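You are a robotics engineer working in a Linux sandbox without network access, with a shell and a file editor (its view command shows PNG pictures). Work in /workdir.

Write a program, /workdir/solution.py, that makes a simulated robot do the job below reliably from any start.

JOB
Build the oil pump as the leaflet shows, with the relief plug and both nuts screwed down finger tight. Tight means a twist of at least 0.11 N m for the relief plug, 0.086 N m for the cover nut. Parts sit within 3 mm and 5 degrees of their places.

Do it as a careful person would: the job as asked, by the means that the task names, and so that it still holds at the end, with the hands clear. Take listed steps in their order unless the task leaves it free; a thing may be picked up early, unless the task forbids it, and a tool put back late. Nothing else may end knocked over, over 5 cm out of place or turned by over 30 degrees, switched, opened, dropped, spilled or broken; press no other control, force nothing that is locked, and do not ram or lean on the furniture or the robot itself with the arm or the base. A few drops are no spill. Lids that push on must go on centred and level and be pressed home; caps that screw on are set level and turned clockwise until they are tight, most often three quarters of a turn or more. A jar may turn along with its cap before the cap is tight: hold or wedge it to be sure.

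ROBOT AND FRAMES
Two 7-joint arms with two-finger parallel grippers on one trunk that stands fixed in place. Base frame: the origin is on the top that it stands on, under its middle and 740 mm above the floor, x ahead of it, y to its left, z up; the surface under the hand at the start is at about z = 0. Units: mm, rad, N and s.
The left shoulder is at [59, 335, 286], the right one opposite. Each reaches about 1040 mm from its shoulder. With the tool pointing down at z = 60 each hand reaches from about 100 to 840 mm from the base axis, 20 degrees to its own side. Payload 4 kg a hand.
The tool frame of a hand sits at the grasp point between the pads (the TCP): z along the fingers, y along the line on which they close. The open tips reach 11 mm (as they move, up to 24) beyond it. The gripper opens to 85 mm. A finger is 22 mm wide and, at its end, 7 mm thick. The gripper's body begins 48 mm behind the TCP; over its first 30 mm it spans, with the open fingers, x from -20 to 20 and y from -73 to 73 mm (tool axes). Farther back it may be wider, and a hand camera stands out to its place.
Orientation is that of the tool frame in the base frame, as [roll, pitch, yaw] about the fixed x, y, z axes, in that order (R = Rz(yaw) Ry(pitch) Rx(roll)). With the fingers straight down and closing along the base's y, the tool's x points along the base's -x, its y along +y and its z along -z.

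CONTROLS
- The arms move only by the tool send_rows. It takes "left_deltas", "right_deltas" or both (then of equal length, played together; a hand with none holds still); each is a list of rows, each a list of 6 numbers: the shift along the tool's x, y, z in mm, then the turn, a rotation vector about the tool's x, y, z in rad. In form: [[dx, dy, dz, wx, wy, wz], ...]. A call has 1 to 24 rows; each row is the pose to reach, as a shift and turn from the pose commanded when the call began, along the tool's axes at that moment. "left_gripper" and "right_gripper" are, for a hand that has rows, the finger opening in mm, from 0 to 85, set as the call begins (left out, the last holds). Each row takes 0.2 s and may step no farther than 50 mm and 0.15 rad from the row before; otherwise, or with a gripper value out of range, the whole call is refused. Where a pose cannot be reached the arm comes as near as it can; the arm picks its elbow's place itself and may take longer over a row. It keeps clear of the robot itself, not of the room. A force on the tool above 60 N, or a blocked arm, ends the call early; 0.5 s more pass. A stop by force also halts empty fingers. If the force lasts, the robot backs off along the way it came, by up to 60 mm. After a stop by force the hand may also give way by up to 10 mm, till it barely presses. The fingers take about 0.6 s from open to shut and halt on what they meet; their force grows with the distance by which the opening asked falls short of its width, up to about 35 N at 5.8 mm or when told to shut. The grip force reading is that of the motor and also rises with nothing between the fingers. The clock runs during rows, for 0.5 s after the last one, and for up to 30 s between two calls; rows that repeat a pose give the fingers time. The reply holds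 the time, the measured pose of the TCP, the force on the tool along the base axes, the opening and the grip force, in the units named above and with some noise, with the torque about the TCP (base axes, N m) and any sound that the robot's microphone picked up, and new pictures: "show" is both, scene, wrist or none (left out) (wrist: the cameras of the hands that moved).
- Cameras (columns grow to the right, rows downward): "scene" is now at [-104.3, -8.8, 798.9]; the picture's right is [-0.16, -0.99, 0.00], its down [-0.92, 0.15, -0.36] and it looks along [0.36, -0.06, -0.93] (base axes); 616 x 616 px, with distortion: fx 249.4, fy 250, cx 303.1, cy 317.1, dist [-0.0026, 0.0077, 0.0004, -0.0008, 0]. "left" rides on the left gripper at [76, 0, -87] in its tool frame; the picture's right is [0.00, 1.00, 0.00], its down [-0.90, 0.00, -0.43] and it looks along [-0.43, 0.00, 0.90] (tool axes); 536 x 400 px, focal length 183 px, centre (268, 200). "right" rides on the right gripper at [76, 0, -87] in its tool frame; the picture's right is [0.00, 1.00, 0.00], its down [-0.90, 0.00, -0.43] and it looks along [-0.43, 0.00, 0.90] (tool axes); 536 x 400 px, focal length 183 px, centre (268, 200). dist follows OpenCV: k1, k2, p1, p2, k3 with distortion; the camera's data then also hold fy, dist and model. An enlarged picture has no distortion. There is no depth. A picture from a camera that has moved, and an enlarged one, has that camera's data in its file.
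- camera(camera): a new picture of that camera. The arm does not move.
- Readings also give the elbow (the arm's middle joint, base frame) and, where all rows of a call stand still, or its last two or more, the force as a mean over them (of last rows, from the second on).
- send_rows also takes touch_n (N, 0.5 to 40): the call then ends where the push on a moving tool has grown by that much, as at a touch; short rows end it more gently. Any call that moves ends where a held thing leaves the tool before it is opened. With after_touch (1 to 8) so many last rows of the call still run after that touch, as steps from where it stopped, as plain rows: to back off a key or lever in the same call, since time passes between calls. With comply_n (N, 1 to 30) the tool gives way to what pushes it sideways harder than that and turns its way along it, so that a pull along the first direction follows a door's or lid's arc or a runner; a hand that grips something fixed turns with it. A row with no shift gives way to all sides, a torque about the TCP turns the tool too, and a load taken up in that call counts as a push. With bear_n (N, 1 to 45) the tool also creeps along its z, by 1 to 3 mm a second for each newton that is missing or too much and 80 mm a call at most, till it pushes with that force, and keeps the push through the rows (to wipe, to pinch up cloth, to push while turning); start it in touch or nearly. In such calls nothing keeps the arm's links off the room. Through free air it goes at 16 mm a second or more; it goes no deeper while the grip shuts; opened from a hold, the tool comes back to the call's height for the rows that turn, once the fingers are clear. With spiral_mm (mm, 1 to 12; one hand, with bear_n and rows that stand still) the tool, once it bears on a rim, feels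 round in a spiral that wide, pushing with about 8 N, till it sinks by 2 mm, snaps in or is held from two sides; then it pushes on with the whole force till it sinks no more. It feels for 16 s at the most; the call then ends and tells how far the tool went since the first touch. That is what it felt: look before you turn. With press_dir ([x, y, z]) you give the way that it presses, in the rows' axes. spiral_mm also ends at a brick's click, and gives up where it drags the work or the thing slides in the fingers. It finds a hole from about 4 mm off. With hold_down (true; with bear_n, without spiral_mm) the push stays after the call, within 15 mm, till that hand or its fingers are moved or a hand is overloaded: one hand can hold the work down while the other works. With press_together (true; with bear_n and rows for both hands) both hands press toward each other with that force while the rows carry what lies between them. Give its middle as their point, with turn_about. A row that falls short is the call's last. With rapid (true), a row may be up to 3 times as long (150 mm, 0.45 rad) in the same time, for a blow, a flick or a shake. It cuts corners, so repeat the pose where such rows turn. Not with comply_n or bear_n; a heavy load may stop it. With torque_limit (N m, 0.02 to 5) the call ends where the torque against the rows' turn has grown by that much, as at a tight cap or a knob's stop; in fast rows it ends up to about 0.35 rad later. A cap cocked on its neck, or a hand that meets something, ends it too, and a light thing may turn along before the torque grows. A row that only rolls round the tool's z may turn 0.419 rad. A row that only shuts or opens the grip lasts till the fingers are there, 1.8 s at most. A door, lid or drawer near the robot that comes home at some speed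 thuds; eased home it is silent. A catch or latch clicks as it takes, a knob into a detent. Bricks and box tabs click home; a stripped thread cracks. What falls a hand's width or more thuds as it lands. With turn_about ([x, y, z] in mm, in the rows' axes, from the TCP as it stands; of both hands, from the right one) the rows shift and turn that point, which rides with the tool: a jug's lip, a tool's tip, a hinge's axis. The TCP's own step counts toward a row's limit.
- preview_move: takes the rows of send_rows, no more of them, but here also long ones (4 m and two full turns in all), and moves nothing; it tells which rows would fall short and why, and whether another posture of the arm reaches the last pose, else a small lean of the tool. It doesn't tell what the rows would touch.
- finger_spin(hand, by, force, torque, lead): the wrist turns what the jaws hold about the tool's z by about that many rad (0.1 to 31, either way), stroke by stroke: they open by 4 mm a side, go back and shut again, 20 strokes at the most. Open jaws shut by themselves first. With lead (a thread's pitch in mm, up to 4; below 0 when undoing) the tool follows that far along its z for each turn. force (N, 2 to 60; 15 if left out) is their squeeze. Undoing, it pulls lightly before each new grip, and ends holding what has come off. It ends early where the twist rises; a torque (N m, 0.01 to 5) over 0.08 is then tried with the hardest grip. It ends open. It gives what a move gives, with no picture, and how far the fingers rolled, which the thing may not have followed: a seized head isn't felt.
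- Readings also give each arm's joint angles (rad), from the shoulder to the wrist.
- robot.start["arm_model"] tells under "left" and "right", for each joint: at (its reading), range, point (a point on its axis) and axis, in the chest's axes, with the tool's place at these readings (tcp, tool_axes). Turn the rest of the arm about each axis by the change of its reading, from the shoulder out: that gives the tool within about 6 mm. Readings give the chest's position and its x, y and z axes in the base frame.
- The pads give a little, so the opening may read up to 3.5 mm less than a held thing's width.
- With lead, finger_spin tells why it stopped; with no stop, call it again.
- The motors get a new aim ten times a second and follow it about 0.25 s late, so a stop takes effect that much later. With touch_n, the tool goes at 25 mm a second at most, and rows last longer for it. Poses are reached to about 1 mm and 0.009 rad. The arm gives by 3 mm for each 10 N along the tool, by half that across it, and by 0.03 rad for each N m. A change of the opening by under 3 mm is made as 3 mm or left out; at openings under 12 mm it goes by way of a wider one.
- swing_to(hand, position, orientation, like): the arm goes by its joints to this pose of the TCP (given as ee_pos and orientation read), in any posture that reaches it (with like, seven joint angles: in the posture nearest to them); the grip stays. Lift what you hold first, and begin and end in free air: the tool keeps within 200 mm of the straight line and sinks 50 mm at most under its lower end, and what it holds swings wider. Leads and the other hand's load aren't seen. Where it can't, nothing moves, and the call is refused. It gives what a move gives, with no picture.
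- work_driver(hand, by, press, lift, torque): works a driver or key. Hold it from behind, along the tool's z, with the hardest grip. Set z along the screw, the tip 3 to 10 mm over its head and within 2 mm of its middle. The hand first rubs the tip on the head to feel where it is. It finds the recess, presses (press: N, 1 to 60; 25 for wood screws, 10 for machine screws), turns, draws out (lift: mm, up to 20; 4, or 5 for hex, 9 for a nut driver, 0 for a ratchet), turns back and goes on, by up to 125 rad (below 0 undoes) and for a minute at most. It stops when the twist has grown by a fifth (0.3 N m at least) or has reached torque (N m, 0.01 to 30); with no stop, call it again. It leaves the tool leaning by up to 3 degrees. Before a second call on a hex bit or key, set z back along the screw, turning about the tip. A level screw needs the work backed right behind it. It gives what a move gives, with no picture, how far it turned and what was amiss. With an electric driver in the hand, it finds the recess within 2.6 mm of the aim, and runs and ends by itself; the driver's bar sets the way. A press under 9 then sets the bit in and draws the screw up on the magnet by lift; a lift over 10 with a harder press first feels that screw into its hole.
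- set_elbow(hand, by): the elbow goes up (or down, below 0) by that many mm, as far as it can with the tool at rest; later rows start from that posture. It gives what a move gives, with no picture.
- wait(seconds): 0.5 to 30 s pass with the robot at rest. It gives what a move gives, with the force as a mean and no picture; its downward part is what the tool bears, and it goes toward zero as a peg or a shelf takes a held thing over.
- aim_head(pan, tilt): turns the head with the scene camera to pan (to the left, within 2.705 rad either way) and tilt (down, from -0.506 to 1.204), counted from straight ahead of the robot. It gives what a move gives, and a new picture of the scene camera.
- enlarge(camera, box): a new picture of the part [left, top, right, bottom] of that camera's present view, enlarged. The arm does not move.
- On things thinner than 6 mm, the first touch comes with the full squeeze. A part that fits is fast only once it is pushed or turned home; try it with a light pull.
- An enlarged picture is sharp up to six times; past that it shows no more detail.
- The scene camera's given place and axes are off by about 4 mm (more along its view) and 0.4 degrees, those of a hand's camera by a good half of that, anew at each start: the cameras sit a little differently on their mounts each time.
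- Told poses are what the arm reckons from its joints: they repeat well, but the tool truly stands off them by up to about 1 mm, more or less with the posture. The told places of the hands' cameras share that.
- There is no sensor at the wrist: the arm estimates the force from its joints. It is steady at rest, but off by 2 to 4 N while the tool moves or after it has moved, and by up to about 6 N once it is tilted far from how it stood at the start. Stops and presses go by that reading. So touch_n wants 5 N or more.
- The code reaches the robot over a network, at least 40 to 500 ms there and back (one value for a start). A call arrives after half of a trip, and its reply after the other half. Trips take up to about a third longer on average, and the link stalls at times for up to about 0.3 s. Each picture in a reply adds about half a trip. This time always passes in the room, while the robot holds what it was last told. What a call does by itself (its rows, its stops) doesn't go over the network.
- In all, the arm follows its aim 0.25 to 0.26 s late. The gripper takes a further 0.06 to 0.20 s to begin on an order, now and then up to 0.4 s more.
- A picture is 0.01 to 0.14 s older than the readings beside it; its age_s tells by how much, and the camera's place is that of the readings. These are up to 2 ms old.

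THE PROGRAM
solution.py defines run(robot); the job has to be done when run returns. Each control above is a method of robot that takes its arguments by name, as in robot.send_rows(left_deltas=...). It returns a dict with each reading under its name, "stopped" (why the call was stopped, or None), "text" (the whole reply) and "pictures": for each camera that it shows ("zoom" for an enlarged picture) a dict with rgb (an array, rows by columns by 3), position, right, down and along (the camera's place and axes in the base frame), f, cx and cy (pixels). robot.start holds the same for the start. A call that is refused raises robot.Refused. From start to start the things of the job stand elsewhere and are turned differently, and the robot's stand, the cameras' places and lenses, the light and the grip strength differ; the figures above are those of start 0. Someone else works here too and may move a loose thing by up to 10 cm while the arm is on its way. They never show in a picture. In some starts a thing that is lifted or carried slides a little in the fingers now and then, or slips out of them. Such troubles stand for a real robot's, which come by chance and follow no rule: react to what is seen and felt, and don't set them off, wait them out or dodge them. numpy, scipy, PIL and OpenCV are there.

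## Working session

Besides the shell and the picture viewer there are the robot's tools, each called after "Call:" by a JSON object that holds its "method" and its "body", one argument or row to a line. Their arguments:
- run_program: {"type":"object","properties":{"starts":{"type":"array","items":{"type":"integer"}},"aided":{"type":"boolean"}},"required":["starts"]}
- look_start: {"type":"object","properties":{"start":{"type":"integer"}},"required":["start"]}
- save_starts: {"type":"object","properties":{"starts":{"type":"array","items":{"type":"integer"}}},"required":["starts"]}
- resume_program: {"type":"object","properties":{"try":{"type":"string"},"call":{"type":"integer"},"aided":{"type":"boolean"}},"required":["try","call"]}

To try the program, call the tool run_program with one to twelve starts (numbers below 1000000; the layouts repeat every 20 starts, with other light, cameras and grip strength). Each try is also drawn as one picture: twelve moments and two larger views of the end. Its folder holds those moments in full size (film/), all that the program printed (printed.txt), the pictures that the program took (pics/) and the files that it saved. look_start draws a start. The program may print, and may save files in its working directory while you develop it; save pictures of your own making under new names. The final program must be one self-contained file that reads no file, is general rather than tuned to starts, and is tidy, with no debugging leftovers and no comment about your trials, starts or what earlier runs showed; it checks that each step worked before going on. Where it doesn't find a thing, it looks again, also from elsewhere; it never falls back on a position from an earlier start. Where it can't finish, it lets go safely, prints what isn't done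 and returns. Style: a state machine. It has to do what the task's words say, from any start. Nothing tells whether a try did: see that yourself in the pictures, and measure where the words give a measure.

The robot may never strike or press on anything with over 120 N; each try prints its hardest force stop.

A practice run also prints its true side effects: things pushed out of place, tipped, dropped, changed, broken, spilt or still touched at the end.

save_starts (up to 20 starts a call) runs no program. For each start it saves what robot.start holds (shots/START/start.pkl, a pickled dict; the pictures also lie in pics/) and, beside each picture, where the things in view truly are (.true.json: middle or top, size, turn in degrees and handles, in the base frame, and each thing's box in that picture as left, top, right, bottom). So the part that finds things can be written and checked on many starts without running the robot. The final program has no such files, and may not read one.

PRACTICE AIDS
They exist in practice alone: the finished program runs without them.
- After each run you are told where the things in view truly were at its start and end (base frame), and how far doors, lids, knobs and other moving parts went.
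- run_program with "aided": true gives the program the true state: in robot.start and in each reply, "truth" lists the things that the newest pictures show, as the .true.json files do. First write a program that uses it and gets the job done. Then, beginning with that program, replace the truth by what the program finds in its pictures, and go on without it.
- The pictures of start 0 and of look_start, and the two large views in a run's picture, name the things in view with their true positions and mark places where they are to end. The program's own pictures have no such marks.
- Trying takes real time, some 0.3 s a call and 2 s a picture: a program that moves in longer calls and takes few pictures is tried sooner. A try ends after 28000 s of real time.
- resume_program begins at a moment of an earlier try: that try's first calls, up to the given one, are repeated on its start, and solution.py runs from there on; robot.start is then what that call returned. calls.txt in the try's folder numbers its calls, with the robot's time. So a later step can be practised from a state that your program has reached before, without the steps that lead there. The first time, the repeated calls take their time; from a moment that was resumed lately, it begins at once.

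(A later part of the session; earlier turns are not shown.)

View /workdir/dev/v.png

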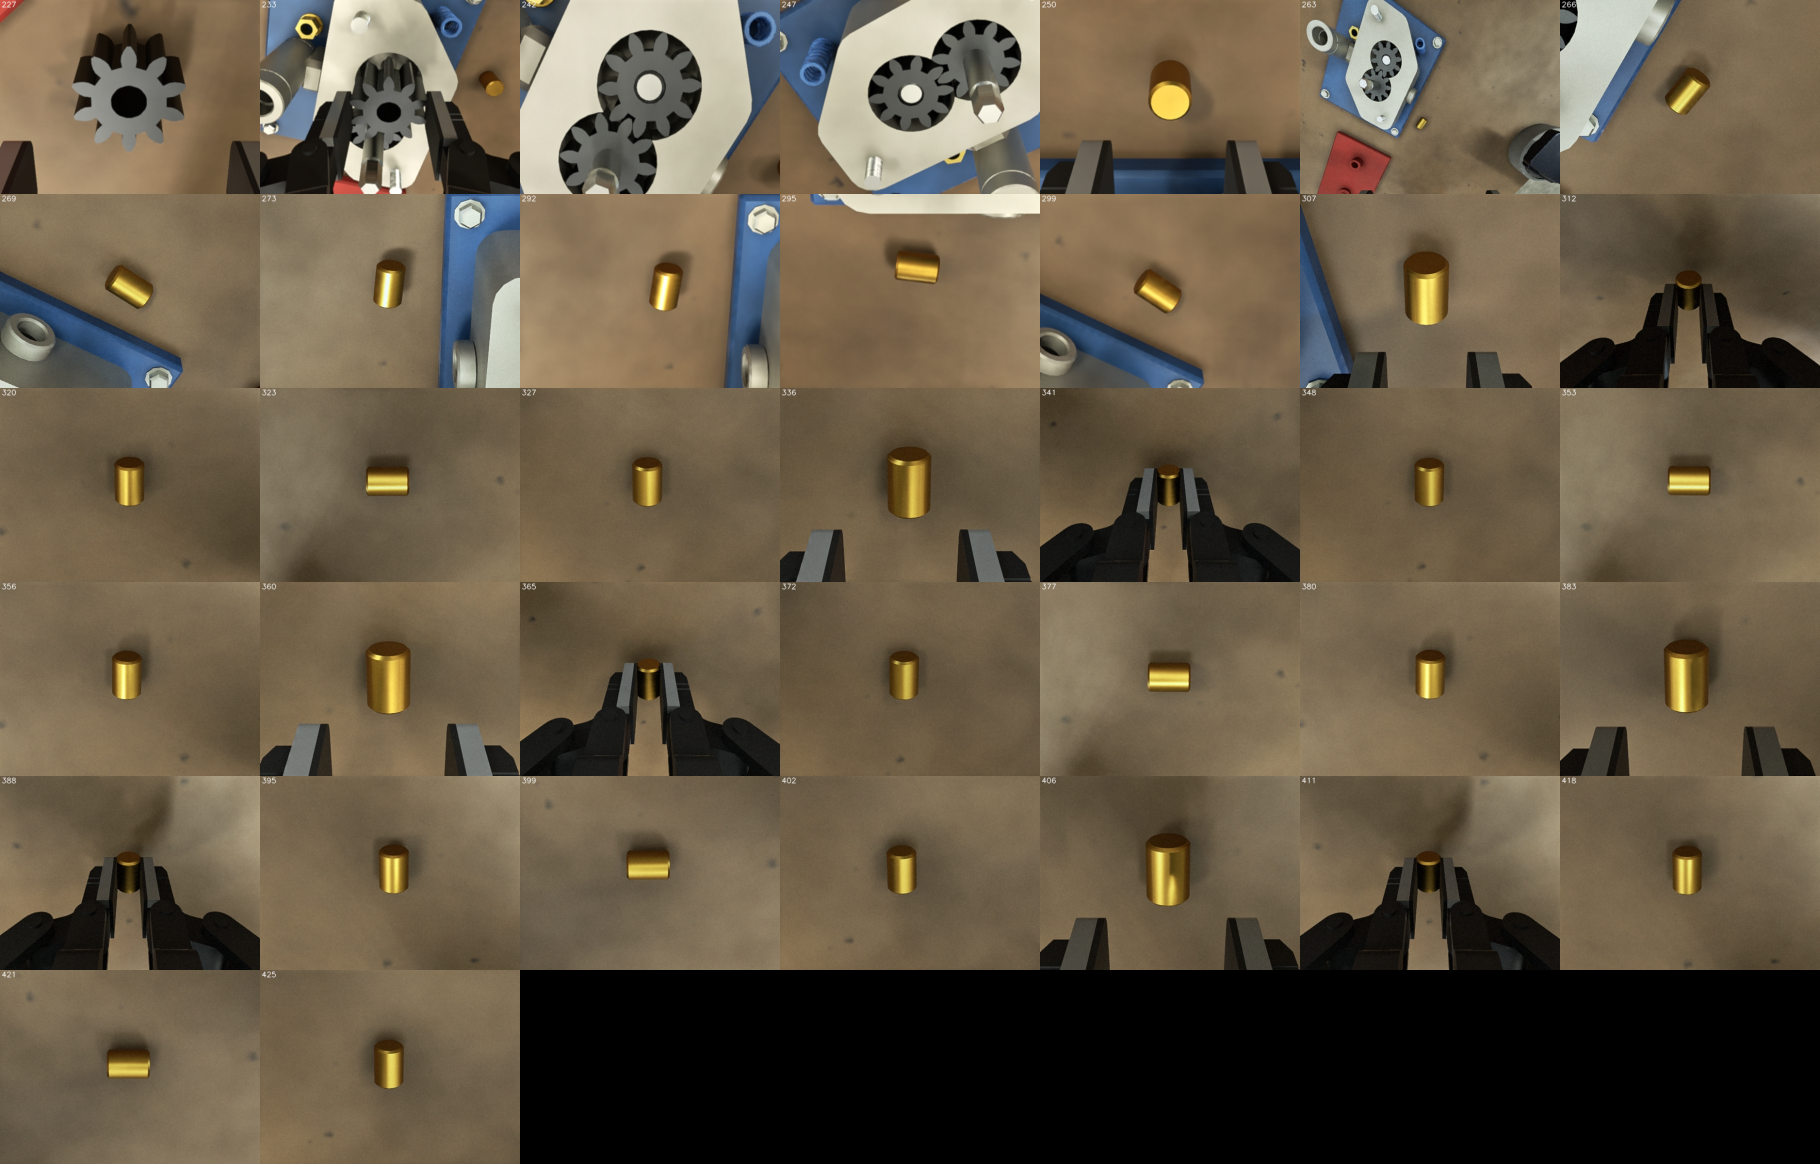

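```bash
cd /workdir && wc -l src/*.py && cat src/60_plan.py
```

```text
    17 src/00_head.py
    91 src/10_geom.py
   203 src/20_shapes.py
    65 src/25_things.py
   156 src/30_view.py
   125 src/35_fit.py
    68 src/40_find.py
   117 src/42_parts.py
    55 src/45_gripper.py
    90 src/48_bench.py
   307 src/50_hand.py
   343 src/60_plan.py
    46 src/65_close.py
   517 src/70_job.py
  2200 total
# ----------------------------------------------------------------------------- the steps of the job

@dataclass(frozen=True)
class Step:
    """A part and its seat. The heights are those of the part's foot."""
    kind: Kind
    at: tuple  # in the pump's frame
    entry: float  # where it first fits something closely
    inside: float  # under this it is past all that can catch it
    let_go: float  # the fingers have to follow it this far
    home: float
    rim: float  # the level that the finger tips have to stay over
    lead: float = 0.0  # the pitch of its thread
    torque: float = 0.0  # the twist that it is tightened with, in N m

    @property
    def hover(self):
        """Where it is lined up."""
        return max(self.entry, BODY_TOP) + 7

    def entered(self, part, pump):
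        """Whether a part sits in the mouth of its seat or deeper."""
        foot = apply(inverse(pump.pose), part.pose[:3, 3])
        return spread(foot, self.at) < 2 and self.home - 2 < foot[2] < self.entry + 1


STEPS = (Step(DRIVE, DRIVE_AT, 44, 27, 20, 18, BODY_TOP + 2),
         Step(IDLER, IDLER_AT, BODY_TOP, 50, 45, 32, BODY_TOP),
         Step(PLUNGER, TOWER_AT, TOWER_TOP, 66.1, 65.6, 18, TOWER_TOP),
         Step(SPRING, TOWER_AT, TOWER_TOP, 66, 62, 38, TOWER_TOP),
         Step(PLUG, TOWER_AT, TOWER_TOP, 78, 71.6, 71.6, TOWER_TOP + 1, lead=1.5, torque=0.19),
         Step(COVER, (0, 0), 104, 65, BODY_TOP, BODY_TOP, BODY_TOP + 9),
         *[Step(NUT, at, STUD_TOP, 72, 65, 65, 66.7, lead=1.25, torque=0.15) for at in STUDS_AT])


def seat_poses(step, bench):
    """The poses that a part may have when it is home."""
    turns = np.arange(24) * TURN / 24
    if step.kind is COVER:
        turns = [0.0]
    elif step.kind is IDLER:
        drive = next(part for part in bench.seated if part.shape is DRIVE)
        turns = PITCH * (np.arange(10) + 0.5) - heading((inverse(bench.pump.pose) @ drive.pose)[:3, 0])
    return [bench.pump.pose @ pose([*step.at, step.home], rot(UP * turn)) for turn in turns]


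# ----------------------------------------------------------------------------- grips

@dataclass(frozen=True)
class Handle:
    """A stretch of a part's axis where the pads can hold it, closing from count directions."""
    low: float
    high: float
    width: float
    count: int
    first: float = 0.0
    at: tuple = (0, 0)
    firm: bool = True


HANDLES = {DRIVE: [Handle(40, 72, 12, 24)],
           IDLER: [Handle(0, 25, 38.4, 10, PITCH / 2)],
           PLUNGER: [Handle(1, 20, 14, 24)],
           SPRING: [Handle(0, 32, 13, 24)],
           PLUG: [Handle(8.7, 19.5, 22, 6, TURN / 12), Handle(8.7, 19.5, 25.4, 6, firm=False),
                  Handle(0, 8.7, 16, 12, firm=False)],
           COVER: [Handle(8, 28, 26, 24, at=DRIVE_AT)],
           NUT: [Handle(1.7, 12, 13.1, 6, TURN / 12), Handle(0, 12, 16.8, 12, firm=False)]}
RIGHTS_ITSELF = {NUT: 0.62, PLUG: 0.18, IDLER: 0.2}  # the tilt from which a part that is let go comes to stand
FALLS_OVER = {NUT: 0.53, PLUG: 0.3}  # how far beyond level it may be turned head down, and still come to lie
STEEPEST = 1.06  # the most that the tool leans from the vertical


@dataclass(eq=False)
class Grip:
    tool: np.ndarray  # the tool's pose in the part's frame
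    width: float
    cost: float
    axial: bool  # on the part's axis and on its flats, as is needed to screw it in

    @cached_property
    def corners(self):
        """The corners of the finger tips in the part's frame."""
        return apply(self.tool, np.c_[rectangle(PAD_HALF, self.width / 2 + 7), np.full(4, tip_reach(self.width))])


@lru_cache(maxsize=None)
def pad_places(handle, lean):
    """Where the middle of a handle may lie on the pads, as (aside, depth, cost). Much of it should be covered."""
    along = np.linspace(-0.5, 0.5, 61) * (handle.high - handle.low)
    places = []
    for aside, depth in itertools.product(np.arange(-4, 5) * 3.5, np.arange(-7, 16.1, 1.5)):
        x, z = aside - along * np.sin(lean), depth + along * np.cos(lean)
        on_pad = (abs(x) < PAD_HALF - 1.5) & (z > 1.0) & (z < PAD_LENGTH - 2)
        covered = np.ptp(along) * on_pad.mean()
        if covered > 4.2 and z[on_pad].mean() > 2.5 and (handle.width < 30 or not aside):
            shallow = 1.5 * np.exp(-z[on_pad].mean() / 3)
            places.append((aside, depth, 8 / min(covered, 16) + shallow + 0.5 * abs(np.sin(lean)) + abs(aside) / 12))
    return places


def grips(part):
    """The ways to hold a part as it lies, with the fingers closing about level and pointing down enough."""
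    up, lowest = part.pose[2, :3], part.lowest - part.pose[2, 3]
    for handle in HANDLES[part.shape]:
        middle = np.r_[handle.at, (handle.low + handle.high) / 2]
        turns = handle.first + np.arange(handle.count) * TURN / handle.count
        slopes = [abs(level(turn) @ up) for turn in turns]
        for (turn, slope), lean in itertools.product(zip(turns, slopes), np.arange(-11, 13) * TURN / 24):
            axes = rot(level(turn) * -lean) @ downward(turn + np.pi / 2)
            if slope > (0.45 if abs(up[2]) > 0.87 else min(slopes) + 0.1) or axes[:, 2] @ up > -np.cos(STEEPEST):
                continue
            for aside, depth, cost in pad_places(handle, lean):
                place = middle - axes @ [aside, 0, tip_reach(handle.width) - depth]
                grip = Grip(pose(place, axes), handle.width, cost + 0.3 * (not handle.firm),
                            handle.firm and not lean and not aside)
                if (grip.corners @ up).min() > lowest + 1.2:
                    yield grip


# ----------------------------------------------------------------------------- planning one move of a part

HOVER = 45.0  # how far back along its fingers a hand waits and looks before it takes a part
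RELEASE = 8.0  # how much the fingers open to let go


@dataclass(eq=False)
class Plan:
    """A hand takes a part with a grip and brings it to a target: its seat, or a better place on the bench."""
    hand: Hand
    part: Body
    grip: Grip
    opening: float
    targets: Iterator  # of (cost, pose), the best first
    seats: bool

    @property
    def grasp(self):
        return self.part.pose @ self.grip.tool


def backed(T, distance):
    return T @ pose([0, 0, -distance])


def finger_room(bench, T, openings, without=None):
    """The least room round an empty hand at a pose with some openings."""
    skins = [gripper_skin(round(opening)) for opening in openings]
    return min(bench.room(apply(T, points), gaps, without) for points, gaps in skins)


def pose_cost(hand, bench, T, opening, room):
    """What speaks against working at a pose: the arm's strain, little room, unknown things."""
    hover = backed(T, HOVER)
    strain = max(map(hand.strain, (T, hover, at_height(hover, max(hover[2, 3], OVER_PARTS + 50)))))
    if strain >= 1 or room < 1.0:
        return None
    return 1.5 * strain ** 2 + 2.0 / room + 12 * bench.risk(hand.skin(T, opening)[0])


def grasp_cost(hand, bench, part, grip):
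    """The cost of taking a part with a grip and the opening to come with, or None."""
    T = part.pose @ grip.tool
    pads = lattice((PAD_HALF, 0, 12), 2) + UP * (tip_reach(grip.width) - 11)
    faces = np.concatenate([pads + [0, side * (grip.width / 2 + 1), 0] for side in (-1, 1)])
    if hand.strain(T) >= 1 or part.shape.contains(apply(grip.tool, faces)).any():
        return None
    options = []
    for slack in (7.0, 4.5, 2.5):
        opening = grip.width + 2 * slack
        room = finger_room(bench, T, (opening, grip.width), part)
        if room >= 1.0:
            points, gaps = hand.skin(T, opening)
            room = min(room, 2 * (part.distance(points) - gaps).min(),
                       *[finger_room(bench, backed(T, back), [opening], part) for back in (15, HOVER)])
            cost = pose_cost(hand, bench, T, opening, room)
            if cost is not None:
                options.append((cost + 3.0 / slack, opening))
                if room > 4:
                    break
    if not options:
        return None
    cost, opening = min(options)
    eye = apply(backed(T, HOVER), hand.mount[:3, 3])
    return cost + bench.hidden(apply(part.pose, part.shape.points[::12]), eye, part).mean(), opening


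def good_targets(hand, bench, part, grip, targets):
    """Of some (cost, target, pose when let go) for a part in a grip, yields (cost, target) for the usable ones."""
    roll = hand.posture(part.pose @ grip.tool)[3]
    opening = grip.width + RELEASE

    def judge(option):
        target, T = option
        room = min(finger_room(bench, T, (opening, grip.width), part),
                   finger_room(bench, backed(T, HOVER), [opening], part))
        cost = pose_cost(hand, bench, T, opening, room)
        return None if cost is None else (cost, target)

    options = [(cost + hand.strain(T) ** 2 + 0.1 * abs(hand.posture(T)[3] - roll), (target, T))
               for cost, target, letting_go in targets for T in [letting_go @ grip.tool] if hand.strain(T) < 1]
    return cheapest_first(options, judge, 3)


def plans(hands, bench, part, seats, usable, targets):
    """Plans for a part, the best first. usable gives a further cost for a grip or None, targets the places to try."""
    costs = [(grip.cost + cost, grip) for grip in grips(part) for cost in [usable(grip)] if cost is not None]
    points = [apply(part.pose @ grip.tool, finger_tips(grip.width)) for _, grip in costs]
    rooms = bench.distances(np.concatenate(points), part, 5.0).reshape(len(costs), -1).min(1) if costs else []
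    options = [(cost + 2 * (1 + part.pose[2, :3] @ grip.tool[:3, 2]) + rank, (hand, grip))
               for (cost, grip), room in zip(costs, rooms) if room >= 1.0 for hand, rank in hands]

    def judge(option):
        hand, grip = option
        grasp = grasp_cost(hand, bench, part, grip)
        places = grasp and good_targets(hand, bench, part, grip, targets(hand, grip))
        first = places and next(places, None)
        if not first:
            return None
        return grasp[0] + first[0], Plan(hand, part, grip, grasp[1], itertools.chain([first], places), seats)

    return cheapest_first(options, judge)


def turning_room(hand, bench, T):
    """How far a hand can turn a screw from a pose, till its wrist is at its end or its camera at the robot's body."""
    turns = np.arange(0, 4.6, 0.1)
    camera = apply(T, np.c_[CAMERA_AT[0] * np.c_[np.cos(turns), np.sin(turns)], np.full(len(turns), CAMERA_AT[2])])
    blocked = np.min([body.distance(camera, 100) for body in bench.robot], axis=0) < 75
    return min(2.92 - hand.roll_sign * hand.posture(T)[3], turns[-1], *turns[blocked])


def seating_plans(hands, bench, part, step):
    """Plans that bring a part straight to its seat."""
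    homes = [(0.0, home, at_height(home, step.let_go)) for home in seat_poses(step, bench)]

    def usable(grip):
        lean = np.arccos(np.clip(-grip.tool[2, 2], -1, 1))
        if lean > 0.8 or step.lead and not grip.axial or grip.corners[:, 2].min() + step.let_go < step.rim + 1.0:
            return None
        return 1.5 * lean

    def targets(hand, grip):
        """For a thread, those that leave the wrist the most room to turn."""
        rooms = [turning_room(hand, bench, T @ grip.tool) if step.lead else 0.0 for _, _, T in homes]
        return [entry for entry, room in zip(homes, rooms) if room > max(rooms) - 0.6]

    return plans(hands, bench, part, True, usable, targets)


def ease_of_taking(hands, bench, place, turn=None):
    """The least strain with which one of some hands can take a part that stands at a place.

    With turn, the part lies there with its head that way, and is to be taken at a slant.
    """
    if turn is None:
        return min(hand.strain(pose(place + 40 * UP, downward(0)), any_roll=True) for hand in hands)
    poses = [pose(place + 35 * UP, rot(0.8 * level(turn + np.pi / 2)) @ downward(turn + side)) for side in (0, np.pi)]
    return min((max(hand.strain(T), hand.strain(backed(T, HOVER))) for T in poses for hand in hands
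                if min(finger_room(bench, backed(T, back), [40]) for back in (0, HOVER)) > 5), default=np.inf)


def staging_plans(hands, bench, part, seaters, lying):
    """Plans that stand or lay a part on a bare place within easy reach of a hand that can seat it."""
    kind = part.shape
    ease = lru_cache(maxsize=None)(lambda place, turn=None: ease_of_taking(seaters, bench, np.array(place), turn))
    places = sorted((cost + 3 * ease(tuple(place)), tuple(place)) for cost, place in bench.free_places(part))

    def leaned(grip):
        """The cost of letting go of the part, and its rotation then if the fingers close along y."""
        axes = grip.tool[:3, :3]
        lean = np.arctan2(axes[2, 0], -axes[2, 2])
        lean = wrap(lean, np.pi) if kind.two_ended else lean
        for daring in np.linspace(0, 1, 4):
            tilt = np.pi / 2 + daring * FALLS_OVER.get(kind, 0.0) if lying else daring * RIGHTS_ITSELF.get(kind, 0.0)
            tool_lean = lean - np.sign(lean) * tilt
            rotation = downward(0) @ rot([0, tool_lean, 0]) @ axes.T
            clear = (grip.corners @ rotation[2]).min() - (kind.corners @ rotation[2]).min()
            if abs(tool_lean) < STEEPEST and clear > 1.2 and (abs(lean) > 0.5 or not lying):
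                return 2 * (1 - np.cos(tool_lean)) + 0.5 * daring, rotation
        return None, None

    def targets(hand, grip):
        rotation = leaned(grip)[1]
        for cost, place in [entry for entry in places if 200 < spread(entry[1], hand.shoulder) < 680][:6]:
            for turn in yaws(12):
                T = resting(kind, turn @ rotation, np.array(place)).pose
                later = ease(place, round(heading(T[:3, 2]), 2)) if lying else ease(place)
                if later < 0.9:
                    yield cost + 3 * later ** 2, T, T

    return plans(hands, bench, part, False, lambda grip: leaned(grip)[0], targets)


def plans_for(hands, seaters, bench, part, step):
    """Plans for the next move of a part, as (cost, plan): to its seat if that is easy, else to a better place."""
    def source(least, later, planner, *arguments):
        """Plans cost at least so much, so they aren't worked out while there are cheaper ones."""
        yield least, None
        for cost, plan in itertools.islice(planner(*arguments), 300):
            yield cost + later, plan

    sources = (source(0.0, 0.0, seating_plans, [entry for entry in hands if entry[0] in seaters], bench, part, step),
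               source(6.5, 2.5, staging_plans, hands, bench, part, seaters, False),
               source(15.0, 11.0, staging_plans, hands, bench, part, seaters, True))
    if step.lead and step.entered(part, bench.pump):  # it may have to be turned
        sources = sources[:1]
    return (entry for entry in heapq.merge(*sources, key=lambda entry: entry[0]) if entry[1])


def drags(hands, bench, part):
    """Ways to draw a cornered part into the open with the edge of the shut finger tips, the best first.

    Each is (cost, (hand, the tool's pose on top of the part, the way to go)).
    """
    corners = apply(part.pose, part.shape.corners)
    foot, top = (np.r_[part.middle[:2], z] for z in (corners[:, 2].min(), corners[:, 2].max()))
    upper = corners[corners[:, 2] > part.middle[2]]
    options = []
    for turn, length in itertools.product(np.arange(24) * TURN / 24, (20, 35)):
        way = length * level(turn)
        if min(bench.distances(upper + s * way, part).min() for s in (0.25, 0.5, 1)) < 0.5:
            continue
        room = bench.distances(np.array([top + way + 25 * UP]), part)[0]
        falls = bench.distances(np.array([foot + way + 8 * level(turn) - 2 * UP]), part)[0] > 0
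        for lean, aside, ahead, side in itertools.product((0.3, 0.5, 0.7), (-8, -4, 0, 4, 8), (0, 3), (-1, 1)):
            axes = rot(lean * level(turn + np.pi / 2)) @ downward(turn + side * np.pi / 2)
            T = pose(top + ahead * level(turn) - axes @ [aside, 7 * side, tip_reach(0)], axes)
            cost = 100 / max(room, 1) + 2 * falls + lean + abs(aside) / 6 + ahead / 6
            options += [(cost, (hand, T, way)) for hand in hands]

    def judge(option):
        hand, T, way = option
        costs = []
        for P in (T, backed(T, 20), shifted(T, way / 2), shifted(T, way)):
            costs.append(pose_cost(hand, bench, P, 0, finger_room(bench, P, [0], part)))
            if costs[-1] is None:
                return None
        return max(costs), option

    return cheapest_first(options, judge)
```

```bash
cd /workdir && cat src/70_job.py
```

```text
# ----------------------------------------------------------------------------- the job

HEAD_AIMS = ((0.0, 1.1), (0.45, 1.0), (-0.45, 1.0))
PLATE_PLACES = ((48, 62), (-48, 62), (60, -25), (-60, 10))  # where the blue spring may lie unseen on the blue plate
MOST_EFFORTS = 16  # how often things may go wrong or a part be put down, in one step
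IN_TOWER = (PLUNGER, SPRING)  # these end deep in the bore, where only their tops show
TWISTS = {IDLER: 0.12, COVER: 0.03}  # how far these are turned to and fro to find the teeth or the studs


class State(Enum):
    START = auto()
    SURVEY = auto()
    MAP = auto()
    CALIBRATE = auto()
    FIND = auto()
    SEARCH = auto()
    CHOOSE = auto()
    DRAG = auto()
    GRASP = auto()
    CARRY = auto()
    SET_DOWN = auto()
    SEAT = auto()
    SCREW = auto()
    UNSCREW = auto()
    PUSH_HOME = auto()
    CHECK = auto()
    RECOVER = auto()
    FINISH = auto()
    END = auto()


class Job:
    """The state machine. Each state is the method of its name, and returns the next state."""

    def __init__(self, robot):
        self.robot = robot
        self.state = State.START
        self.hands = [Hand(robot, side) for side in ("left", "right")]
        self.hand = None  # the hand at work; any other is parked
        self.scene = Camera(robot, "scene")
        self.bench = Bench([hand.shoulder for hand in self.hands])
        self.steps = list(STEPS)  # those that are still to do
        self.head_aims = itertools.cycle(HEAD_AIMS)
        self.overview = []  # the newest views of the scene camera: a wide one, then enlarged ones
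        self.spots = []  # where a part may be
        self.searches = []  # places to look over from above; None for a new survey
        self.plan = self.target = None
        self.failed = []  # the grasps that have failed in this step, as (hand, pose)
        self.at_seat = False  # whether the part of this step was last known to be at its seat
        self.felt_home = False  # whether it has been felt to be tight, or level with the tower's rim
        self.tight = False  # whether the plunger has stayed high in its bore
        self.efforts = 0

    @property
    def step(self):
        return self.steps[0]

    @property
    def bearing(self):
        return FIRM if self.tight and self.step.at == TOWER_AT else BEARING

    def run(self):
        while self.state is not State.END:
            if self.efforts > MOST_EFFORTS:
                self.state = State.FINISH
            try:
                self.state = getattr(self, self.state.name.lower())()
            except (Trouble, self.robot.Refused) as trouble:
                self.note_trouble(trouble)
                self.state = State.END if self.state is State.FINISH else State.RECOVER
        undone = ", ".join(step.kind.name for step in self.steps)
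        print(f"Not done: {undone}." if undone else "The pump is built.")

    # ------------------------------------------------------------------------- getting to know the bench

    def start(self):
        for hand in self.hands:
            hand.move(at_height(hand.aim, 400))
        for hand in sorted(self.hands, key=lambda hand: -abs(hand.at[1, 3])):
            hand.swing_to(hand.parking)
        return State.SURVEY

    def survey(self):
        """Takes pictures of the whole bench, with the arms out of the way."""
        self.use(None)
        pan, tilt = next(self.head_aims)
        place = camera_pose(self.robot.aim_head(pan=pan, tilt=tilt)["pictures"]["scene"])
        arms = [piece for hand in self.hands for piece in hand.outline()]
        arms += [piece for body in self.bench.robot for piece in body.pieces()]
        wide = self.scene.enlarge(place, np.array([330.0, 0, 0]), 800, arms)
        self.scene.learn_bench(wide, lattice((150, 500, 0), 10) + [270, 0, 0])
        if not any(hand.calibrated for hand in self.hands):
            quality, pump = find_pump(wide)
            if quality < 0.3:
                raise Trouble("the pump is not in view")
            self.bench.pump = pump
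        middles = [apply(self.bench.pump.pose, [x, y, 0]) for x in (-320, 20, 360) for y in (-100, 220)]
        self.overview = [wide] + [self.scene.enlarge(place, middle, 225, arms) for middle in middles]
        return State.MAP

    def map(self):
        """Finds what stands round the pump in the pictures of the survey."""
        bench, (wide, *tiles) = self.bench, self.overview
        bench.leaflet = find_leaflet(wide, bench.pump, bench.leaflet)[1] or bench.leaflet
        bench.holders = find_holders(tiles, bench.pump.middle, [body for body in (bench.pump, bench.leaflet) if body])
        bench.take_in(wide, 11000)
        if not all(hand.calibrated for hand in self.hands):
            return State.CALIBRATE
        self.note_spots(tiles)
        return State.FIND

    def calibrate(self):
        """Measures the pump with each hand's camera, which tells how that camera and the scene camera sit."""
        bench = self.bench
        for hand in [hand for hand in self.hands if not hand.calibrated]:
            middle = ball(apply(bench.pump.pose, [0, 10, 45]))
            views = self.views_of(middle, 90, 4, hand, distance=110, without=bench.pump)
            bare = grown(bench.bare, -4) & (np.linalg.norm(bench.cells - bench.pump.middle, axis=2) < 300)
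            hand.camera.learn_bench(hand.look(bench.pump.middle, 400), bench.cells[bare])
            pump = calibrate(bench.pump, views)
            if support(pump, views) < 0.5:
                raise Trouble(f"the {hand.side} camera does not make out the pump")
            if any(other.calibrated for other in self.hands):
                hand.bias = pump.middle - bench.pump.middle
                hand.aim = hand.at = shifted(hand.at, -hand.bias)
            else:
                told = self.overview[0].told
                self.scene.correction = inverse(told) @ pump.pose @ inverse(bench.pump.pose) @ told
                fit(pump, self.overview[1:], (4, 3, 2, 1.5, 1), FIXED, camera_doubt=HEAD_DOUBT)
                bench.pump = pump
            hand.calibrated = True
        self.search_round(bench.pump.middle)
        return State.MAP

    # ------------------------------------------------------------------------- finding the parts

    def find(self):
        """Looks closely at the likeliest spot, till all parts that are still needed are known."""
        bench, missing = self.bench, self.missing()
        self.spots = [spot for spot in self.spots if set(spot.kinds) & missing and not bench.accounts_for(spot.middle)]
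        if not self.spots:
            return State.SEARCH if missing else State.CHOOSE
        spot = max(self.spots, key=self.promise)
        self.spots = [other for other in self.spots
                      if other.kinds != spot.kinds or spread(other.middle, spot.middle) > 14]
        radius = max(kind.radius for kind in spot.kinds) + spot.reach + 8
        part = recognise(spot, self.views_of(ball(spot.middle), radius, 3), bench)
        if part:
            bench.parts = [other for other in bench.parts if spread(other.middle, part.middle) > 8] + [part]
            self.look_round(part.middle)
        return State.FIND

    def search(self):
        """Looks over another piece of the bench for the parts that are missing."""
        if not self.searches:
            return State.CHOOSE if any(part.shape is self.step.kind for part in self.bench.parts) else State.FINISH
        place = self.searches.pop(0)
        if place is None:
            return State.SURVEY
        if isinstance(place, Spot):
            self.spots.append(place)
        else:
            self.note_spots(self.views_of(ball(place), 150, 1, distance=200, slant=0.0))
        return State.FIND

    def missing(self):
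        known = [part.shape for part in self.bench.parts]
        needed = [step.kind for step in self.steps]
        return {kind for kind in needed if known.count(kind) < needed.count(kind)}

    def promise(self, spot):
        """The cover comes first, since its pieces look like gears; then likely spots near the hand."""
        way = spread(spot.middle, self.hand.at[:3, 3]) if self.hand else 0.0
        return (COVER in spot.kinds) + spot.merit - way / 2000

    def note_spots(self, views):
        self.spots += [spot for view in views for spot in spots_in(view, self.bench, self.missing())]

    def search_round(self, point, first=()):
        """Sets out the search: some places, then all round the pump, the nearest to a point first."""
        pump = self.bench.pump
        plate = [Spot((SPRING,), apply(pump.pose, [x, y, 28]), 1.0, 36.0) for x, y in PLATE_PLACES]
        places = [place for place in lattice((340, 510, 0), 170) + pump.middle * [1, 1, 0]
                  if place[0] > 60 and spread(place, pump.middle) < 540]
        places.sort(key=lambda place: spread(place, point))
        self.searches = [*first, None, *plate, *places, None]

    def look_again(self, kind, point):
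        """Sets out the search for a part that has just been left at a point."""
        self.spots.append(Spot((kind,), point, 2.0, 20.0))
        self.search_round(point, [point])

    # ------------------------------------------------------------------------- moving a part

    def choose(self):
        """Chooses the hand, the grip and the place for the next move of a part."""
        bench, step = self.bench, self.step
        upright = bench.pump.pose @ pose([*step.at, 95], downward(0))
        seaters = [hand for hand in self.hands if not step.lead or hand.strain(upright, any_roll=True) < 1]
        ranked = [(hand, float(hand is not self.hand)) for hand in self.hands]

        def untried(plan):
            return not any(hand is plan.hand and apart(T, plan.grasp) < 45 for hand, T in self.failed)

        options = []
        for part in [part for part in bench.parts if part.shape is step.kind]:
            entries = plans_for(ranked, seaters, bench, part, step)
            options += itertools.islice((entry for entry in entries if untried(entry[1])), 1)
        if not options:
            self.note_trouble(f"there is no way to take the {step.kind.name} as it lies")
            return State.PUSH_HOME if self.at_seat and step.kind in IN_TOWER else State.DRAG
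        self.plan = min(options, key=lambda entry: entry[0])[1]
        return State.GRASP

    def drag(self):
        """Draws a part that can't be taken to where there is more room. It is then looked for anew."""
        bench = self.bench
        part = next(part for part in bench.parts if part.shape is self.step.kind)
        choices = [] if self.step.entered(part, bench.pump) else drags(self.hands, bench, part)
        for _, (hand, start, way) in itertools.islice(choices, 0, 20, 5):
            self.use(hand)
            over = shifted(start, 3 * UP)
            if travel(hand, bench, backed(over, HOVER), 0.0, then=[start, shifted(start, way)]):
                if not hand.move(over, 8, rest=2, touch_n=8):
                    hand.press([hand.aim] * 5)
                    hand.press(hand.path(hand.aim, shifted(hand.aim, way), 2.5))
                hand.move(backed(hand.aim, HOVER), 15)
                self.look_again(part.shape, part.middle + 0.7 * way)
                break
        bench.parts.remove(part)
        if not self.searches:
            self.search_round(part.middle)
        return State.FIND

    def grasp(self):
        """Makes sure that the part is still there, and takes it."""
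        bench, plan, hand, name = self.bench, self.plan, self.plan.hand, self.step.kind.name
        self.use(hand)
        self.failed.append((hand, plan.grasp))  # till it has worked
        if not travel(hand, bench, backed(plan.grasp, HOVER), plan.opening, then=[plan.grasp]):
            return State.CHOOSE
        bench.parts.remove(plan.part)
        expected = plan.part.middle
        view = hand.look(expected, plan.part.shape.radius + 12)
        quality, plan.part = best_fit([plan.part], [view], CLOSE, RESTING, bench.near(expected, 80))
        if quality < 0.45 or spread(plan.part.middle, expected) > 2.0:
            raise Trouble(f"the {name} is not where it was")
        near = backed(plan.grasp, HOVER - 10)
        if hand.follow(hand.path(hand.aim, near) + hand.path(near, plan.grasp, 10), rest=3, touch_n=8):
            raise Trouble(f"the fingers met something on their way to the {name}")
        aside = (inverse(plan.grasp) @ hand.at)[:3, 3] * [1, 0, 1]
        hand.set_fingers(0)
        if not -4.0 < hand.width - plan.grip.width < 2.5:
            hand.set_fingers(plan.opening)
            raise Trouble(f"the fingers did not close on the {name}")
        self.failed.pop()
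        hand.load = plan.part.at(shifted(inverse(plan.grip.tool), -aside))
        if self.step.lead and self.step.entered(plan.part, bench.pump) and hand.is_fast():
            return State.UNSCREW if self.felt_home else State.SCREW
        return State.CARRY

    def carry(self):
        """Takes the part to just over its seat, or over the place where it is to be put down."""
        hand, self.at_seat, self.felt_home = self.hand, False, False
        targets, to_tool = list(itertools.islice(self.plan.targets, 8)), inverse(hand.load.pose)
        for by_way_of_parking in (False, True):
            if by_way_of_parking:
                park(hand, self.bench)
            for _, self.target in targets:
                over = at_height(self.target, self.step.hover) if self.plan.seats else shifted(self.target, 15 * UP)
                end = at_height(self.target, self.step.let_go) if self.plan.seats else self.target
                if travel(hand, self.bench, over @ to_tool, then=[end @ to_tool]):
                    return State.SEAT if self.plan.seats else State.SET_DOWN
        self.failed.append((hand, self.plan.grasp))
        raise Trouble(f"there is no way to carry the {self.step.kind.name} on")

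    def set_down(self):
        """Puts the part down on the bench, to be taken anew."""
        hand, part = self.hand, self.plan.part.at(self.target)
        self.look_at_load(hand.held.middle)
        hand.bring(shifted(self.target, 0.3 * UP), 5)
        if hand.held.lowest > part.lowest + 8:
            raise Trouble(f"something is in the way under the {part.shape.name}")
        self.let_go()
        self.efforts += 1
        self.look_again(part.shape, part.middle)
        return State.FIND

    # ------------------------------------------------------------------------- fitting a part

    def seat(self):
        """Lowers the part into its seat; a threaded one is given its first turn."""
        hand, step = self.hand, self.step
        for _ in range(3):
            home = self.line_up()
            hand.move(at_height(home, step.entry + 2.5) @ inverse(hand.load.pose), 8, rest=2)
            self.at_seat = True
            entered = self.start_thread() if step.lead else self.insert(home)
            if entered or not hand.holding:
                break
            hand.move(shifted(hand.aim, UP * (step.hover - hand.held.pose[2, 3])), 10, rest=3)
        else:
            raise Trouble(f"the {step.kind.name} does not go in")
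        if step.lead and hand.holding:
            return State.SCREW
        self.let_go()
        return State.CHECK

    def line_up(self):
        """Measures the part and the pump in one picture and brings them in line. Returns the part's pose at home."""
        hand, bench, step = self.hand, self.bench, self.step
        for _ in range(3):
            view = self.look_at_load(at_height(self.target, step.rim)[:3, 3])
            pump = fit(bench.pump, [view], (1.5, 1.0, 0.6), NEARLY_FIXED, [hand.held] + bench.seated, self.target)
            home = pump.pose @ inverse(bench.pump.pose) @ self.target
            over = at_height(home, step.hover)
            if apart(hand.held.pose, over) < 5:
                break
            hand.move(over @ inverse(hand.load.pose), 10, rest=3)
        return home

    def look_at_load(self, point):
        """A view of the load and of a point under it. Notes how the load sits in the fingers."""
        hand, held = self.hand, self.hand.held
        view = hand.look((held.middle + point) / 2, max(held.shape.radius + 20, 55))
        quality, held = find_in_hand(hand, view, self.bench.near(point, 80))
        if not hand.holding:
            raise Trouble(f"the {held.shape.name} has left the fingers")
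        if quality > 0.35:
            hand.load = held.at(inverse(hand.at) @ held.pose)
        return view

    def insert(self, home):
        """Pushes the part down as far as the fingers can follow, feeling for the way if it meets an edge."""
        hand, step = self.hand, self.step

        def push():
            way = hand.held.pose[2, 3] - step.let_go
            if way > 0 and hand.holding:
                hand.press([hand.aim] * min(int(way / 3) + 6, 24), self.bearing)
            return hand.held.pose[2, 3] < step.inside or not hand.holding

        if push():
            return True
        if step.kind in IN_TOWER:
            for turn in np.arange(7) * 2.4:
                foot = hand.held.pose[2, 3]
                clear = at_height(home, foot + 5 if foot < step.inside + 4 else step.entry + 4)
                hand.move(shifted(clear, 0.7 * level(turn)) @ inverse(hand.load.pose), 8, rest=2)
                if push():
                    return True
            return hand.held.pose[2, 3] < step.inside + 4
        if step.kind in TWISTS:
            axis = apply(hand.held.pose, [*HANDLES[step.kind][0].at, 0])
            hand.press([about(axis, UP * TWISTS[step.kind] * np.sin(t)) @ hand.aim for t in np.linspace(0, TURN, 21)])
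            if push():
                return True
        hand.press([hand.aim] * 3, spiral_mm=3)
        return push()

    def start_thread(self):
        """Sets the part on its thread, turns it half round and tries it with a light pull."""
        hand = self.hand
        hand.press([hand.aim] * 5, self.bearing)
        turns = np.arange(1, 15) / 14 * min(3.5, 2.8 - hand.roll_sign * hand.joints[6])
        hand.press([hand.aim @ pose(rotation=rot(UP * turn)) for turn in turns], self.bearing)
        return hand.is_fast()

    def screw(self):
        """Turns the part till it is tight. If the hand strays, it is set back on the part's axis between turns."""
        hand, step = self.hand, self.step
        start, way = hand.at, hand.held.pose[2, 3] - step.home
        for turns in range(1, 11):
            ended = hand.spin(TURN, step.lead, step.torque)
            self.felt_home = "twist" in ended
            if ended:
                break
            upright = rot(swing(hand.at[:3, 2], start[:3, 2])) @ hand.at[:3, :3]
            on_axis = pose(start[:3, 3] - UP * min(turns * step.lead, way), upright)
            if apart(hand.at, on_axis) > 3:
                hand.move(on_axis, 4, rest=2)
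        if not self.felt_home:
            self.failed.append((hand, hand.at))
        self.let_go()
        return State.CHECK

    def unscrew(self):
        """Takes off a part that has got tight before it is home, to set it on anew."""
        hand, step = self.hand, self.step
        for _ in range(4):
            hand.spin(-24.0, -step.lead)
            if hand.width < self.plan.grip.width + 2.5:
                return State.CARRY
        self.let_go()
        raise Trouble(f"the {step.kind.name} does not come off")

    def push_home(self):
        """Rubs and pushes the top of a part that stands out of the tower with the shut fingers."""
        hand, part = self.hand, self.bench.parts[-1]
        top = np.r_[self.target[:2, 3], part.pose[2, 3] + part.shape.high[2]]
        poses = [pose(top + UP * (tip_reach(0) + 14), downward(turn)) for turn in np.arange(12) * TURN / 12]
        poses.sort(key=lambda T: apart(hand.aim, T) + 1000 * hand.strain(T))
        if any(travel(hand, self.bench, T, 0.0) for T in poses[:3]):
            hand.press([hand.aim] * 8)
            hand.press([shifted(hand.aim, 2 * np.sin(turn / 4) * level(turn)) for turn in np.linspace(0, 2 * TURN, 24)])
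            hand.press([hand.aim] * 12, FIRM)
            self.felt_home = hand.at[2, 3] - tip_reach(0) < TOWER_TOP + 3
            hand.move(backed(hand.aim, HOVER), 15)
        if not self.felt_home:
            self.note_trouble(f"the {part.shape.name} can't be pushed in")
            return State.CHOOSE
        self.bench.parts.remove(part)
        return State.CHECK

    def check(self):
        """Looks whether the part is home."""
        bench, step, self.at_seat = self.bench, self.step, False
        part = Body(step.kind, at_height(self.target, step.home))
        upper = apply(part.pose, step.kind.points[step.kind.points[:, 2] > step.kind.middle[2]][::5])
        others, radius = bench.things(), step.kind.radius + 12
        standing = part.at(at_height(self.target, step.entry))  # the hand keeps clear of this, in case it isn't home
        bench.seated.append(standing)
        try:
            if step.kind in IN_TOWER:
                views = self.views_of(upper, radius, 1, self.hand, without=standing, slant=0.0)
                views += self.views_of(ball(standing.pose[:3, 3]), radius, 1, self.hand, without=standing)
            else:
                views = self.views_of(upper, radius, 2, self.hand, without=standing)
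        finally:
            bench.seated.remove(standing)
        quality, part = find_in_seat(step, part.pose, views, others)
        if quality < 0.3 or colour_share(part, views, others) < 0.4:
            raise Trouble(f"the {step.kind.name} is not in its seat")
        foot = part.pose[2, 3]
        if step.kind in IN_TOWER:  # level with the rim will do, since the next part drives it on
            home = self.felt_home or foot + step.kind.high[2] < TOWER_TOP - 3
        else:
            home = foot < step.home + 2.5 and (self.felt_home or not step.lead)
        if not home:
            self.note_trouble(f"the {step.kind.name} is not home")
            bench.parts.append(part)
            self.at_seat = True
            return State.PUSH_HOME if step.kind in IN_TOWER and foot < step.let_go + 4 else State.CHOOSE
        if step.kind is PLUNGER:
            self.tight = foot > step.home + 12
        bench.seated.append(part.at(at_height(part.pose, step.home)))
        self.steps.pop(0)
        self.efforts, self.failed, self.felt_home = 0, [], False
        return State.FIND if self.steps else State.FINISH

    # ------------------------------------------------------------------------- when things go wrong, and the end

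    def recover(self):
        """Puts a part that is still held back where it was; else parks the hand and looks for the part."""
        hand = self.hand
        if not all(hand.calibrated for hand in self.hands):
            return State.SURVEY
        if hand and hand.holding:
            self.plan.seats, self.plan.targets = False, iter([(0.0, self.plan.part.pose)])
            return State.CARRY
        if hand:
            hand.load = None
            self.search_round(hand.at[:3, 3], [hand.at[:3, 3] * [1, 1, 0]])
            self.use(None)
        return State.CHECK if self.at_seat else State.FIND

    def finish(self):
        """Sets down what is still held, and parks the hands."""
        if self.hand and self.hand.holding:
            held = self.hand.held
            self.hand.bring(shifted(held.pose, -UP * held.lowest), 10)
            self.let_go()
        self.use(None)
        return State.END

    # ------------------------------------------------------------------------- shared by the states

    def note_trouble(self, trouble):
        print(f"Trouble: {trouble}")
        self.efforts += 1

    def use(self, hand):
        """Parks the hand at work, unless it is the one that is wanted and its arm is in a good posture."""
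        if self.hand and (self.hand is not hand or hand.wound_up):
            park(self.hand, self.bench)
        self.hand = hand

    def let_go(self):
        hand = self.hand
        hand.set_fingers(self.plan.grip.width + RELEASE)
        hand.load = None
        hand.move(backed(hand.aim, HOVER), 15)

    def look_round(self, point):
        """If something unknown may stand near a point, takes a wide view of it with the hand at work."""
        if self.hand.calibrated and self.bench.risk(point + lattice((140, 140, 0), 20)):
            self.bench.take_in(self.hand.look(point, 400))

    def views_of(self, points, radius, count, hand=None, **options):
        """Views of some points from different sides, by a given hand or else by the one that is best placed."""
        def ease(hand):
            return next(viewpoints(hand, self.bench, points, **options), (np.inf,))[0] + (hand is not self.hand)

        self.use(hand or min(self.hands, key=ease))
        views = []
        for _ in range(count):
            choices = itertools.islice(viewpoints(self.hand, self.bench, points, views, **options), 0, 40, 5)
            if any(travel(self.hand, self.bench, T, 85.0) for _, T in choices):
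                views.append(self.hand.look(points.mean(0), radius))
                self.look_round(points.mean(0))
        if not views:
            raise Trouble("no hand gets a view of the place")
        return views


def run(robot):
    Job(robot).run()
```

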